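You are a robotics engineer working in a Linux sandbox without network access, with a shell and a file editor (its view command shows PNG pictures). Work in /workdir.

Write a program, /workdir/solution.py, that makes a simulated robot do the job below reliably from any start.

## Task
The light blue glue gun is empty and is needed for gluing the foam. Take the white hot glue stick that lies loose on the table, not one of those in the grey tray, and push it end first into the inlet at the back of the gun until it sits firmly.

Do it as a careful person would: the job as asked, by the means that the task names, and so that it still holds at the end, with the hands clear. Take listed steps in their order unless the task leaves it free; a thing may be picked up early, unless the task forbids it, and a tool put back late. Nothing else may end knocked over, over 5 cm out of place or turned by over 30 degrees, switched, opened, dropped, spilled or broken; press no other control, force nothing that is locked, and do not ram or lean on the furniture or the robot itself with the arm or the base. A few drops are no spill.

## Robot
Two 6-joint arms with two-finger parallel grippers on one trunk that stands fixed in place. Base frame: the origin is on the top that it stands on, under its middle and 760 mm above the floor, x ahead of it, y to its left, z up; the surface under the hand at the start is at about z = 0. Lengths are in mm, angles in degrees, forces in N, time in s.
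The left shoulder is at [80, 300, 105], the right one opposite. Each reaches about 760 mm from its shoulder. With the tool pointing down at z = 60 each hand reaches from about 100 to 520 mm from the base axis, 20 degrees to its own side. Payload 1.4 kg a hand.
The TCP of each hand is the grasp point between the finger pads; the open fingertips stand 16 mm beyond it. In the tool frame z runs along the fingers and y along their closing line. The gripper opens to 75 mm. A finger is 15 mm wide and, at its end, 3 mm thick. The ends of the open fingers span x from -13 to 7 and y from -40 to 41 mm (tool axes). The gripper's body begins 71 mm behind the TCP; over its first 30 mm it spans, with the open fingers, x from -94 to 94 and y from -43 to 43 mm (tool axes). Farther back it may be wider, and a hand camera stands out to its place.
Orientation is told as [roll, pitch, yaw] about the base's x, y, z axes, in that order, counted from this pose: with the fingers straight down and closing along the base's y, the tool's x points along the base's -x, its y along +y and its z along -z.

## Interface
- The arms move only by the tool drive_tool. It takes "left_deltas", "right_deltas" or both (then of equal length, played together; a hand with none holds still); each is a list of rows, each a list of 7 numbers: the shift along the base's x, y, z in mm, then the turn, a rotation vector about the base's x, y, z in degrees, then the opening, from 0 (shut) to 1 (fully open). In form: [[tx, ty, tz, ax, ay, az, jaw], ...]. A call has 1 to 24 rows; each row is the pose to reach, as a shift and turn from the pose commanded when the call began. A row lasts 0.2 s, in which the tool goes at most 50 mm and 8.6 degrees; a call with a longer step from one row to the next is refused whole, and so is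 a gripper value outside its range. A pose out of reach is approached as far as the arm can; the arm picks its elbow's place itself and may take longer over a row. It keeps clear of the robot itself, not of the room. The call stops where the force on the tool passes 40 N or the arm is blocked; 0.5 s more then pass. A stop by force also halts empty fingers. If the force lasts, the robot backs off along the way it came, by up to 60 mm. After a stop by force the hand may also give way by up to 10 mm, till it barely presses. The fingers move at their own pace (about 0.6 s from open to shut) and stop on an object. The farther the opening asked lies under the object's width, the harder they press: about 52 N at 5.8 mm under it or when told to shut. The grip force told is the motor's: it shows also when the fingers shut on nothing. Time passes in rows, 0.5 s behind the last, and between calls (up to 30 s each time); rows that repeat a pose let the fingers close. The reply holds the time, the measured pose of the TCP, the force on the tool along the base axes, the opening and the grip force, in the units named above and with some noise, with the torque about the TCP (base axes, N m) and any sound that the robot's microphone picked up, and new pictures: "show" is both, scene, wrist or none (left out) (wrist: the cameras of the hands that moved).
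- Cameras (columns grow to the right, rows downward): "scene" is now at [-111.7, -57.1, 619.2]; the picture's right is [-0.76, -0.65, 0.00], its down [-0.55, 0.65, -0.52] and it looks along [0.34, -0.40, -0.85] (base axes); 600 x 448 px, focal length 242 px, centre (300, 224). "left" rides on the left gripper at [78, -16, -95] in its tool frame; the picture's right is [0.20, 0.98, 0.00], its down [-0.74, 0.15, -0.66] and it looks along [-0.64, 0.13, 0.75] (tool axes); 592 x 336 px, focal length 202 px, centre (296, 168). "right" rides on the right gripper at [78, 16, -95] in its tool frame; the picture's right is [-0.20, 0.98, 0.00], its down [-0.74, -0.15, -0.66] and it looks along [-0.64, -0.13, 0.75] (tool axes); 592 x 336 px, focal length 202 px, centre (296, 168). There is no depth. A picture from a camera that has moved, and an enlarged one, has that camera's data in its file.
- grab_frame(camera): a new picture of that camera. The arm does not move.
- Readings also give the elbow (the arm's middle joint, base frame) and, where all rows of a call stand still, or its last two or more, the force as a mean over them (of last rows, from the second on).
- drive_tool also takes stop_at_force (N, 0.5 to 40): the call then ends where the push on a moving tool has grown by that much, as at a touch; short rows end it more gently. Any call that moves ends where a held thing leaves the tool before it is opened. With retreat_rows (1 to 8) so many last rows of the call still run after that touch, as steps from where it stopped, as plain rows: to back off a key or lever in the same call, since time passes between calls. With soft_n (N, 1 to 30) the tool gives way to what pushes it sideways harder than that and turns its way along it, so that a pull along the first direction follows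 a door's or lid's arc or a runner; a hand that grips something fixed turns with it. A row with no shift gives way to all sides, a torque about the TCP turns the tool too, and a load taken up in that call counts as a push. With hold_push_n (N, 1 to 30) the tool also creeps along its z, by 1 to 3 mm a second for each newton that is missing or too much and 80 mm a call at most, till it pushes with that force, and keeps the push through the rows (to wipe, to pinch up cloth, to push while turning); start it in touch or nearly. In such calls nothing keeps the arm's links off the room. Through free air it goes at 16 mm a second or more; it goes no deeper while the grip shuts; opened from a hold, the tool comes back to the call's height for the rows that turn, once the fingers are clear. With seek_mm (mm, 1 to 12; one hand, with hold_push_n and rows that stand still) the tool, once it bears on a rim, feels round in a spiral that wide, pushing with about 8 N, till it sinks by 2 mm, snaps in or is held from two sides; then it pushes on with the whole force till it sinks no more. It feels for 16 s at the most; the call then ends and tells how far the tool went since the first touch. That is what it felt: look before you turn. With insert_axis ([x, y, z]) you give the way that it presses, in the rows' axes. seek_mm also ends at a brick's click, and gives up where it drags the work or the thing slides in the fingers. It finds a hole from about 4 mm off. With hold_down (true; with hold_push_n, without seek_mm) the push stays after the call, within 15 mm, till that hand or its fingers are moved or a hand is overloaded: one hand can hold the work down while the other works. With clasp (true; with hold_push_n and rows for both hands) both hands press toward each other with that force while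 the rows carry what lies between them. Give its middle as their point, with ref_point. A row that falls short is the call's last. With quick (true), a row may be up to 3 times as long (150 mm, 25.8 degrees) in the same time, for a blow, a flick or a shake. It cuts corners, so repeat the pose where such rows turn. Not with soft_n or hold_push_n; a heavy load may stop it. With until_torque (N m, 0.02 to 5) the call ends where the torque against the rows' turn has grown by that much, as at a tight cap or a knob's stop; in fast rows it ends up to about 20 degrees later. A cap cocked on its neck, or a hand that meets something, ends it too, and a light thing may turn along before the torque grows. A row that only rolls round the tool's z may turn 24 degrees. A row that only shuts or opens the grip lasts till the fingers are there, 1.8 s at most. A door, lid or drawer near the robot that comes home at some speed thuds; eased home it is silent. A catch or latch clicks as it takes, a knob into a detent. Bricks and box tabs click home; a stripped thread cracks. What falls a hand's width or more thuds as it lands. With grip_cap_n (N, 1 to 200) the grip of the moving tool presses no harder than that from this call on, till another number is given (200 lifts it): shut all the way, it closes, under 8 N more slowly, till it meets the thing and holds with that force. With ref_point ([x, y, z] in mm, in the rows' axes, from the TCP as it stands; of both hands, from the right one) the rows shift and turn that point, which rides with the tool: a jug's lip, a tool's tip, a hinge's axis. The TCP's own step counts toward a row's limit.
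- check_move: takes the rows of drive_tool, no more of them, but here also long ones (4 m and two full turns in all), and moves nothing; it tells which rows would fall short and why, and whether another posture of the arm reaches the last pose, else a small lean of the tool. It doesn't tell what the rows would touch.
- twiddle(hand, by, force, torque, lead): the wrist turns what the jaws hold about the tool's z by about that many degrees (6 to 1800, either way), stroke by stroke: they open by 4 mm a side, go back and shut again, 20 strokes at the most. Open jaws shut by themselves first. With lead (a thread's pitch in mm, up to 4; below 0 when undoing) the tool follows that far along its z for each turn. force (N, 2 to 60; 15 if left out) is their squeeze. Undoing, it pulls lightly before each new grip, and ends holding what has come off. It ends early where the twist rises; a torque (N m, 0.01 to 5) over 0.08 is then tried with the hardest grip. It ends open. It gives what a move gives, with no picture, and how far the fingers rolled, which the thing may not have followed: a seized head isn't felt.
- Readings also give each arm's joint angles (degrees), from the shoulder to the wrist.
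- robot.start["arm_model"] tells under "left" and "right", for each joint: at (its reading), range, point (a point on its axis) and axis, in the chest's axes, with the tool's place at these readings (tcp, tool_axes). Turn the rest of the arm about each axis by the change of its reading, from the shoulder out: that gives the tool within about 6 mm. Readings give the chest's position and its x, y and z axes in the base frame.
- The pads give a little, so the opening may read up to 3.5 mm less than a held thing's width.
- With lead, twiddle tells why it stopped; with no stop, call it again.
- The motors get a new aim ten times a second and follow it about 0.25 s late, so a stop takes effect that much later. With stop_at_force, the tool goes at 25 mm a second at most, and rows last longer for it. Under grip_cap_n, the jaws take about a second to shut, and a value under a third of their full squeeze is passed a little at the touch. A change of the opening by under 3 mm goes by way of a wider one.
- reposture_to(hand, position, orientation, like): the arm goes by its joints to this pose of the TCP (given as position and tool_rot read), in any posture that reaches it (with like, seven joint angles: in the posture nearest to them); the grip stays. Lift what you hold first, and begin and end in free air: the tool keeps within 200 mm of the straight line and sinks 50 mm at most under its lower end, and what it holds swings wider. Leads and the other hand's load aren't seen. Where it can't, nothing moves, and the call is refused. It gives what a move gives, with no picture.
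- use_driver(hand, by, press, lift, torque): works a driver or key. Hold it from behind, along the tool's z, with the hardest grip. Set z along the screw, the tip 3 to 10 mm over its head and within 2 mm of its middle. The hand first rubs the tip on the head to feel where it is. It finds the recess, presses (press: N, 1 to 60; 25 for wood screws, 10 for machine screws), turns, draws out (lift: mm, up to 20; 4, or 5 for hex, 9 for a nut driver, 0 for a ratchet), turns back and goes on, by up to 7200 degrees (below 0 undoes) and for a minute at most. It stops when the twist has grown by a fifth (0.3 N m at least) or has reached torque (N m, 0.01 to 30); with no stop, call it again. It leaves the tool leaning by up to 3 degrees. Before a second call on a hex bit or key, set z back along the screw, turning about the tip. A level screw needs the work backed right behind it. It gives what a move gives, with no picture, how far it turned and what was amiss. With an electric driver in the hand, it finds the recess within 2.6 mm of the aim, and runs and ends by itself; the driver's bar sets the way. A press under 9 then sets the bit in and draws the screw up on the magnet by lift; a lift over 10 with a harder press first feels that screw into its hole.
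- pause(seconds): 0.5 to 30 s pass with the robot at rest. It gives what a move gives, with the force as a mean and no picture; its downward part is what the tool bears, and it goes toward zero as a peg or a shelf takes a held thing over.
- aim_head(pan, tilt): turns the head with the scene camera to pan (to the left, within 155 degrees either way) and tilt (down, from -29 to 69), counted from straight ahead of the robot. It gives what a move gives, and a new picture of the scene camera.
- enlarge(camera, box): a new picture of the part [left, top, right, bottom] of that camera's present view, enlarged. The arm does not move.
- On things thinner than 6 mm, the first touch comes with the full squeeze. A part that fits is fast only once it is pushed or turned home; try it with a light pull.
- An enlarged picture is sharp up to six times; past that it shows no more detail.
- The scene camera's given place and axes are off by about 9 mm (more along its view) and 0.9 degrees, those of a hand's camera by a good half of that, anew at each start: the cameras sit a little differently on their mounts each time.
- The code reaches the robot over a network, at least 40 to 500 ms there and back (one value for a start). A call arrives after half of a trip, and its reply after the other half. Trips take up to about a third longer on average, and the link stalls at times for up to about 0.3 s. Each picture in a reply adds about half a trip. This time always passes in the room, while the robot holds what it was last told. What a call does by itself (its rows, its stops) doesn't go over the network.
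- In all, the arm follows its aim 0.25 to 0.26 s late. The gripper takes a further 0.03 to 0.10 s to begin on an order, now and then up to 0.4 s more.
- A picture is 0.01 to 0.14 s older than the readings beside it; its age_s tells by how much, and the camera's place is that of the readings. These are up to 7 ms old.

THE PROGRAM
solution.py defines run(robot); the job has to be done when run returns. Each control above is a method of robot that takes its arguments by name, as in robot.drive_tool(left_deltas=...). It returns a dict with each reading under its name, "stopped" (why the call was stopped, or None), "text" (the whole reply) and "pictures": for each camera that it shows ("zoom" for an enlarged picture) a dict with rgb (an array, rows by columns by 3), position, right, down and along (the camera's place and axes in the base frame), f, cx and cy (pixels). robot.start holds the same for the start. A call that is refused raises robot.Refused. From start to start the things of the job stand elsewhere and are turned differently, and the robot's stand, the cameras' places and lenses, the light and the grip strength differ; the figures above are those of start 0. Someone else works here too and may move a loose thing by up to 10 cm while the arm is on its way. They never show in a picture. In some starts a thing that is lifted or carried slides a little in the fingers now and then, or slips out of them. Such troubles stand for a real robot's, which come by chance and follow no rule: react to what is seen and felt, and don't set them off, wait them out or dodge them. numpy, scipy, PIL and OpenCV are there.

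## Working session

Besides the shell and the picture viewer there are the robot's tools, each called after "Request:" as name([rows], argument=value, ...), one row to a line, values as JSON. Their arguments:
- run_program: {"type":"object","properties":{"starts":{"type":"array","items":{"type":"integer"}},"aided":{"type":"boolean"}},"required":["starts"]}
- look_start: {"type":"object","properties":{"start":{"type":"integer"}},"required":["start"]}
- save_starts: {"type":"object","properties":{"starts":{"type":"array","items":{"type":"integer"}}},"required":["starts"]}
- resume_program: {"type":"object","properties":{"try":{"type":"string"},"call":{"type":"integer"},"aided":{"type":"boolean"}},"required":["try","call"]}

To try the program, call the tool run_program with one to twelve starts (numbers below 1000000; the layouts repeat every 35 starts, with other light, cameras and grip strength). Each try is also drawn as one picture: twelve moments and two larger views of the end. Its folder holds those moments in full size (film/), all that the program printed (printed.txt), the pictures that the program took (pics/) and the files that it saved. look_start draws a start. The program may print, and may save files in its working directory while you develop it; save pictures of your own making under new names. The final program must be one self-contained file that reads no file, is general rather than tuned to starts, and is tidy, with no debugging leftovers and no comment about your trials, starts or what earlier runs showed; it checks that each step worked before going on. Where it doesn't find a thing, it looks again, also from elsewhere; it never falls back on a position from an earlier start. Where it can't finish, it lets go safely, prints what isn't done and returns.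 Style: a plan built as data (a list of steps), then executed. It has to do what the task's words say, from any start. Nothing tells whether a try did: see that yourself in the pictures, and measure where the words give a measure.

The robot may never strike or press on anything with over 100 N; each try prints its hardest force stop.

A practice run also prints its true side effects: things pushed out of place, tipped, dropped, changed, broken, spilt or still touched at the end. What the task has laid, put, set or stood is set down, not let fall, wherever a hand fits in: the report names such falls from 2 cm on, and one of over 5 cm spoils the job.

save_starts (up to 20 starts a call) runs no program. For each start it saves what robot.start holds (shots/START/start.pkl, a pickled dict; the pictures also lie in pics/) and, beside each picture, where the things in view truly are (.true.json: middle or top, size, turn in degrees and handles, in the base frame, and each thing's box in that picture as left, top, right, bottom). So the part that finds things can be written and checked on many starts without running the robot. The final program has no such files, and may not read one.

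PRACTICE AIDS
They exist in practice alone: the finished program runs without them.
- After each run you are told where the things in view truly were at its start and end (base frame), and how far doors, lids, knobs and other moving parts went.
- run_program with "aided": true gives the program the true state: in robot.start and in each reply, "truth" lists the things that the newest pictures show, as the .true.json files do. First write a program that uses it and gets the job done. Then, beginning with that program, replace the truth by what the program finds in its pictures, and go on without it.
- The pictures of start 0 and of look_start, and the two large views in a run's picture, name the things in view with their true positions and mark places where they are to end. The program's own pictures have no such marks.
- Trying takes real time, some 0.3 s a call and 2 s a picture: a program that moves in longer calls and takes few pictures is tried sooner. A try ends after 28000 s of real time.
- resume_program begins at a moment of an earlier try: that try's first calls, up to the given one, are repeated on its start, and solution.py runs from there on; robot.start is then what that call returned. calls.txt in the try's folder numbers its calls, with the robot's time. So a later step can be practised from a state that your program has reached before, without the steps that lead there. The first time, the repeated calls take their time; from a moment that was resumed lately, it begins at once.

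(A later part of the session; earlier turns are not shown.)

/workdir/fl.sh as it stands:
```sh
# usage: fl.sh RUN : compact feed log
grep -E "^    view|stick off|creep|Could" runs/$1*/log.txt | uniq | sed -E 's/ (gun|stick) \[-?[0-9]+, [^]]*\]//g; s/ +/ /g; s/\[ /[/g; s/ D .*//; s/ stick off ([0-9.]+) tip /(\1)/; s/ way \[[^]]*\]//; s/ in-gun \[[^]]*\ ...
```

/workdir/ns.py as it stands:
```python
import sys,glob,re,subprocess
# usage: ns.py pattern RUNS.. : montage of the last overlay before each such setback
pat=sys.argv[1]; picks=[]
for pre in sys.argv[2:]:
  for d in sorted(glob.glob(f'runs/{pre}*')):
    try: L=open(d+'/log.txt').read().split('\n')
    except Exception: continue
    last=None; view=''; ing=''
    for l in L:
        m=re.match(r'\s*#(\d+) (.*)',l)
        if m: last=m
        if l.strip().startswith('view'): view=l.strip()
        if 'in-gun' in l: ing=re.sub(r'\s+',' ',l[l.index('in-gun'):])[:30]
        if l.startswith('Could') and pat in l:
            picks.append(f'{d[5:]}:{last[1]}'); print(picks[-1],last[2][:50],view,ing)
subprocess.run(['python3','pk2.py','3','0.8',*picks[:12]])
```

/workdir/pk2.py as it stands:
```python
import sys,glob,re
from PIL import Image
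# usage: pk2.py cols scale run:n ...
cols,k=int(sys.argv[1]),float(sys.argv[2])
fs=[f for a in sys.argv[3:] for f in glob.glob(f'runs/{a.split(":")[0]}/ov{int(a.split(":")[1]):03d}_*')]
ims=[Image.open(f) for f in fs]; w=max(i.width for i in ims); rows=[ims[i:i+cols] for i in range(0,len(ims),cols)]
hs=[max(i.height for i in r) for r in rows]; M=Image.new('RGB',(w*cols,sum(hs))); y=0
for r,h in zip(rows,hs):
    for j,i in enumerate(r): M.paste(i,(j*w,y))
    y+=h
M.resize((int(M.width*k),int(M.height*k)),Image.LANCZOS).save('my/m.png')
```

```bash
cd /workdir && grep -E "^    pick|Could|^    way|  !" runs/041_start70005/log.txt | sed -n '/not in the gun/,$p' | sed -E 's/ +/ /g; s/\. / /g' | cut -c1-150 | head -32; echo; sh fl.sh 041_start70028 700 | head -8; grep -E "depth|loose [0-9.]+" runs/041_start70028/log.txt | sed -E 's/ +/ /g; s/ 3.5//g; s/ gun \[.*stick/ stick/' | awk '/depth/ || $2>0.5' | head -24 | cut -c1-110
```

```text
Could not check the stick in the gun: the stick is not in the gun.
 pick 1.7 r 22 52 -8
 way right [ 0 -26 64 78 -1 1.] [ 87 -7 112 75 -6 61.] 35
 pick 1.7 r 22 52 -8
 way right [ 87 -7 112 76 -5 60.] [ 91 -3 130 76 -7 4.] 9
 ! 109 ["right hand out of reach, approached as far as the arm can: row 10 (row 10: the arm would meet the robot's body"]
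 way right [ 90 -3 127 76 -7 14.] [ 91 -3 130 76 -7 4.] 2
 ! 110 ["right hand out of reach, approached as far as the arm can: row 1 (row 1: the arm would meet the robot's body; "]
 way right [ 90 -3 127 76 -7 14.] [ 91 -3 130 76 -7 4.] 2
 ! 111 ["right hand out of reach, approached as far as the arm can: row 1 (row 1: the arm would meet the robot's body; "]
Could not pick the stick up: the right arm found no free way.
 way right [ 90 -3 127 76 -7 14.] [ 0 -25 62 80 0 0.] 38
 pick 2.5 r 22 56 0
 way right [ 0 -25 63 80 -0 -0.] [ 87 -7 112 75 -6 61.] 35
 pick 2.5 r 22 56 0
 way right [ 87 -7 113 76 -6 61.] [ 83 -2 128 76 -2 -4.] 9
 ! 122 ["right hand out of reach, approached as far as the arm can: row 11 (row 11: the arm would meet the robot's body"]
 way right [ 83 -1 126 76 -2 1.] [ 83 -2 128 76 -2 -4.] 1
 ! 123 ["right hand out of reach, approached as far as the arm can: row 1 (row 1: the arm would meet the robot's body; "]
 way right [ 83 -1 126 76 -2 1.] [ 83 -2 128 76 -2 -4.] 1
 ! 124 ["right hand out of reach, approached as far as the arm can: row 1 (row 1: the arm would meet the robot's body; "]
 ! 125 ["right hand out of reach, approached as far as the arm can: row 1 (row 1: the arm would meet the robot's body; "]
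 ! 126 ["right hand out of reach, approached as far as the arm can: row 1 (row 1: the arm would meet the robot's body; "]
Could not pick the stick up: the right hand fell short.
 way right [ 83 -1 126 76 -2 1.] [ 0 -25 62 80 0 0.] 36
 pick 3.4 r 22 56 8
 way right [ -0 -26 64 79 0 0.] [ 68 1 111 80 12 52.] 30
 pick 3.5 r 22 56 8
 way right [ 67 1 111 80 12 51.] [ 80 -1 127 76 5 -10.] 10
 ! 137 ["right hand out of reach, approached as far as the arm can: row 12 (row 12: the arm would meet the robot's body"]
 way right [ 80 0 125 76 6 -3.] [ 80 -1 127 76 5 -10.] 2
 ! 138 ["right hand out of reach, approached as far as the arm can: row 1 (row 1: the arm would meet the robot's body; "]

 view 0.0 [('head', -45, 0.57)]  (TROUBLE) slide 5.3 mm 3.0 deg bring the stick behind the inlet (0)[-31.8 2.6 2.4]  (TROUBLE) slide 3.4 mm -0.6 deg put its tip into the inlet (0)[-6.6 -2.5 -1.1] (0)[-9.6 -0.6 -0 ]  (TROUBLE) slide 6.5 mm -6.5 deg put its tip into the inlet (0)[1.7 -0.7 -0 ] (0)[2.1 -0.9 0.3] (0)[3 -1 1.1] (0)[3 -0.3 0.5] (0)[4.4 1.1 0 ] (0)[7.1 -0.5 -1.1]  creep [7.1 0 ] [7.1 -0.5 -1.1] 
 creep [19.6 8 ] [19.6 0 -2.9] 
 take hold of gun and stick: the stick is not in the fingers. 
 check the stick in the gun: it is not seen at its full depth. 
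 take hold of gun and stick: the stick is not in the fingers. 
 check the stick in the gun: it is not seen at its full depth. 
 take hold of gun and stick: the stick is not in the fingers. 
 check the stick in the gun: the stick is not in the gun. 
 loose 1.00 [ 466.6 -254.1 465.7 -154.7]
 depth 0 None stick [318, -31, 8] gun [292, -183, 53, -97, 0]
 depth 0 None stick [318, -31, 8] gun [292, -183, 53, -97, 0]
 depth 1 27.9 stick [318, -31, 8] gun [292, -183, 53, -97, 0]
Could not check the stick in the gun: it is not seen at its full depth.
 depth 0 None stick [318, -31, 8] gun [284, -183, 53, -97, 0]
 depth 0 None stick [318, -31, 8] gun [284, -183, 53, -97, 0]
 depth 0 None stick [318, -31, 8] gun [284, -183, 53, -97, 0]
 depth 0 None stick [318, -31, 8] gun [284, -183, 53, -97, 0]
 depth 1 43.7 stick [318, -31, 8] gun [284, -183, 53, -97, 0]
Could not check the stick in the gun: it is not seen at its full depth.
 depth 0 None stick [318, -31, 8] gun [285, -183, 53, -97, 0]
 depth 0 None stick [318, -31, 8] gun [285, -183, 53, -97, 0]
 depth 0 None stick [318, -31, 8] gun [285, -183, 53, -97, 0]
 depth 0 None stick [318, -31, 8] gun [285, -183, 53, -97, 0]
 depth 0 None stick [318, -31, 8] gun [285, -183, 53, -97, 0]
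 loose 0.69 [312.8 -76.6.8 23.5]
 loose 0.70 [312.7 -76.6.8 23.5]
 loose 0.69 [316.3 -71. 309.7 29.1]
 loose 0.69 [315.6 -84. 308.1 16.6]
 loose 0.77 [312.9 -73.2 307.7 28.2]
 loose 0.77 [ 409.9 -114.7 418.1 -16.9]
 loose 0.72 [313.6 -72.5 307.4 30.2]
 loose 0.67 [ 518.6 -110.6 519.7 -19.6]
```

```bash
cd /workdir && grep -h "^  creep" runs/03[4-9]*/log.txt runs/04*/log.txt | sed -E 's/ *creep \[ *([-0-9.]+) +([-0-9.]+) *\].*/\1 \2/' | awk '$1>9.5 && $1<24.5 {printf "%s(%s) ", $1,$2} $1>=24.5{n++} END{print "full:",n}'; python3 ns.py "not where it was" 041_start70028 | cut -c1-90 | head -6; sed -i 's/picks\[:12\]/picks[:6]/' ns.py;  python3 ns.py "not where it was" 041_start70028 >/dev/null
```

```text
16.4(8.1) 11.4(1.5) 10.(2.2) 10.1(9.7) 23.9(0.1) 20.3(0.) 20.4(8.) 19.6(8.) full: 54
041_start70028:172 spot [(0.8, [113.0, 23.0], 81.0), (0.72, [106.0, - view 0.0 [('head', -
041_start70028:253 spot [(0.45, [-4.0, -80.0], 90.0)] view 0.0 [('head', -45, 0.57)] in-gu
041_start70028:332 spot [(0.43, [-33.0, -74.0], 78.0)] view 0.0 [('head', -45, 0.57)] in-g
041_start70028:411 spot [(0.73, [105.0, -10.0], 81.0), (0.42, [-36.0, view 0.0 [('head', -
041_start70028:491 spot [(0.32, [-13.0, 14.0], 105.0)] view 0.0 [('head', -45, 0.57)] in-g
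041_start70028:570 spot [] view 0.0 [('head', -45, 0.57)] in-gun [ 2.2 3.1 -5.1] D 1.1
```

View /workdir/my/m.png

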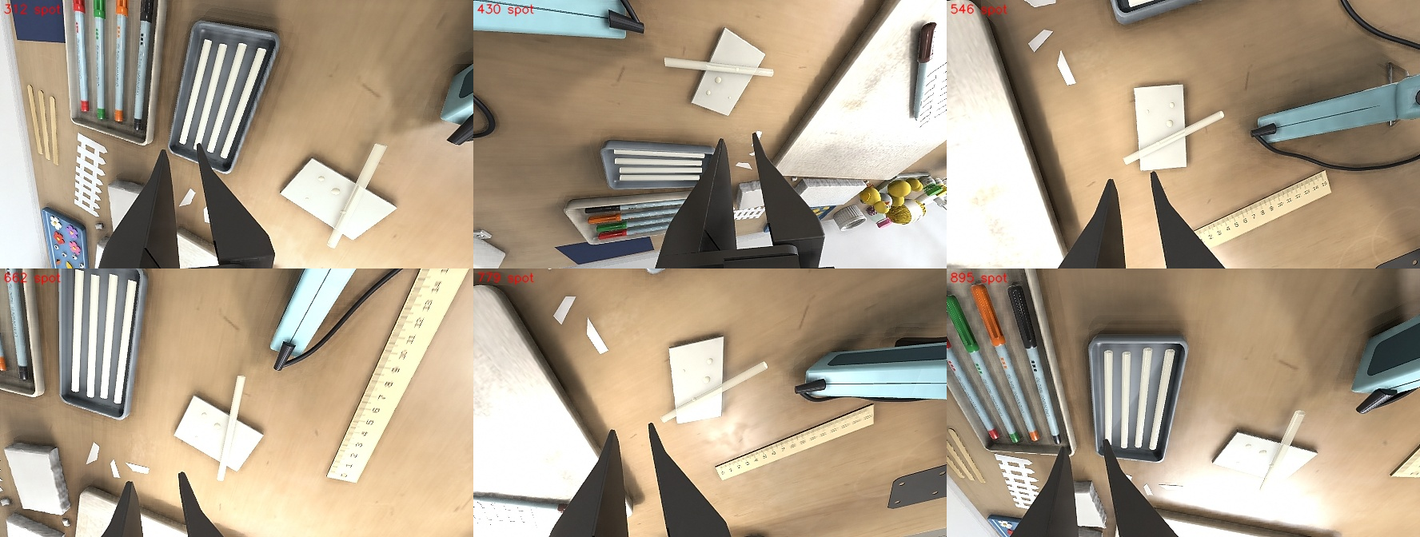

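```bash
cd /workdir && cat runs/041_start158/pics/01[0-4]*.json | tr -d ' \n' | cut -c1-700; echo; ls runs/041_start158/pics | grep png | head -14 | tr '\n' ' '; sed -n 1,16p runs/041_start158/calls.txt | tr '\n' ';'; grep "== pick" runs/041_start158/log.txt | cut -c1-50; cat dv.py | head -20
```

```text
{"position":[-86.9,-31.0,624.1],"right":[-0.3896,-0.921,0.0],"down":[-0.7543,0.319,-0.5738],"along":[0.5285,-0.2235,-0.819],"f":557.3,"cx":302.2,"cy":207.5,"age_s":0.05}{"position":[-86.9,-31.0,624.1],"right":[-0.3896,-0.921,0.0],"down":[-0.7543,0.319,-0.5738],"along":[0.5285,-0.2235,-0.819],"f":1572.0,"cx":318.7,"cy":-205.3,"age_s":0.02}{"position":[46.9,-114.2,177.6],"right":[0.1178,0.9675,-0.2237],"down":[0.6212,0.104,0.7766],"along":[0.7747,-0.2304,-0.5888],"f":217.7,"cx":272.2,"cy":181.5,"age_s":0.045}

000_left.png 000_right.png 000_scene.png 004_left.png 005_right.png 006_scene.png 007_zoom.png 008_zoom.png 009_scene.png 010_zoom.png 011_zoom.png 014_zoom.png 018_zoom.png 021_zoom.png 1 3.1 s drive_tool;2 6.3 s drive_tool;3 6.5 s grab_frame;4 6.9 s grab_frame;5 8.4 s aim_head;6 8.7 s enlarge;7 9.7 s enlarge;8 11.2 s aim_head;9 11.5 s enlarge;10 14.7 s enlarge;11 22.3 s drive_tool;12 22.5 s enlarge;13 27.5 s drive_tool;14 28.6 s drive_tool;15 29.0 s enlarge;16 30.5 s drive_tool;== pick the stick up (call 10, t 11.2, real 19) gu
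from fine import *
import json,pickle,time,glob
from PIL import Image
def load(f):
    j=json.load(open(f[:-4]+'.json')); p={k:(np.array(v) if isinstance(v,list) else v) for k,v in j.items()}; p['rgb']=np.array(Image.open(f).convert('RGB')); return p
def pt(u): return tuple(int(x) for x in np.clip((np.array(u)-.5)*16,-1e6,1e6))
def draw_gun(im,pic,pose,col=(255,0,0)):
    for h in outline(pic,pose): cv2.polylines(im,[np.clip((h-.5)*16,-1e6,1e6).astype(np.int32)],True,col,1,cv2.LINE_AA,4)
    a=np.radians(np.arange(0,360,15))
    for r in (4,7): cv2.polylines(im,[np.clip((project(pic,pose[0]+np.stack([0*a,r*np.cos(a),r*np.sin(a)],1)@pose[1].T)-.5)*16,-1e6,1e6).astype(np.int32)],True,(255,255,0),1,cv2.LINE_AA,4)
def draw_line(im,pic,a,b,col=(0,255,0),r=0):
    side=unit(np.cross(b-a,a-pic['position']))
    for k in((-1,1) if np.any(r) else (0,)):
        rr=np.broadcast_to(r,2)
        cv2.line(im,pt(project(pic,a+k*rr[0]*side)),pt(project(pic,b+k*rr[1]*side)),col,1,cv2.LINE_AA,4)
def sheet(ims,cols,name='my/m.png',k=1):
    h=max(i.shape[0] for i in ims); w=max(i.shape[1] for i in ims); n=-(-len(ims)//cols)
    M=np.zeros((h*n,w*cols,3),np.uint8)
    for j,i in enumerate(ims): M[j//cols*h:j//cols*h+i.shape[0],j%cols*w:j%cols*w+i.shape[1]]=i
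    if k!=1: M=cv2.resize(M,None,fx=k,fy=k,interpolation=cv2.INTER_AREA)
```

```bash
cd /workdir && ls && wc -l kin.py vis.py gunfit.py fine.py plan.py main.py dev.py trouble*.py && cat cat.sh b.sh
```

```text
b.sh
ba.py
cat.sh
chk.py
chk2.py
data
dev.py
dv.py
e.py
ed.py
ex1.py
ex2.py
ex3.py
ex4.py
ex5.py
ex6.py
ex7.py
ex8.py
fine.py
fine_v1.py
fine_v2.py
fine_v3.py
fine_v4.py
fl.sh
fs.py
gm.py
gmv.sh
gunfit.py
gunfit_v3.py
keep
kin.py
kin_old.py
lg.sh
lib0.py
lib1.py
lj.py
main.py
main_v1.py
main_v2.py
main_v3.py
main_v4.py
mont.py
mv.py
my
ns.py
og.py
ov.py
own.py
own2.py
own3.py
pics
pk.py
pk2.py
plan.py
plan_v1.py
plan_v2.py
plan_v3.py
plan_v4.py
runs
sheet.py
shots
sm.py
solution.py
start0
survey.py
t.py
t1.py
t2.py
t3.py
tg.py
trouble.py
trouble2.py
ve.py
vis.py
wd.py
x1.py
x2.py
   99 kin.py
   94 vis.py
  118 gunfit.py
  251 fine.py
  243 plan.py
  737 main.py
   90 dev.py
   19 trouble.py
   25 trouble2.py
 1676 total
cat "$@" | grep -v -E '^from (kin|vis|gunfit|stickfit|plan|fine) import' > solution.py
sh cat.sh kin.py vis.py gunfit.py fine.py plan.py main.py dev.py "$@" && python3 -c "import runpy; runpy.run_path('solution.py')"
```

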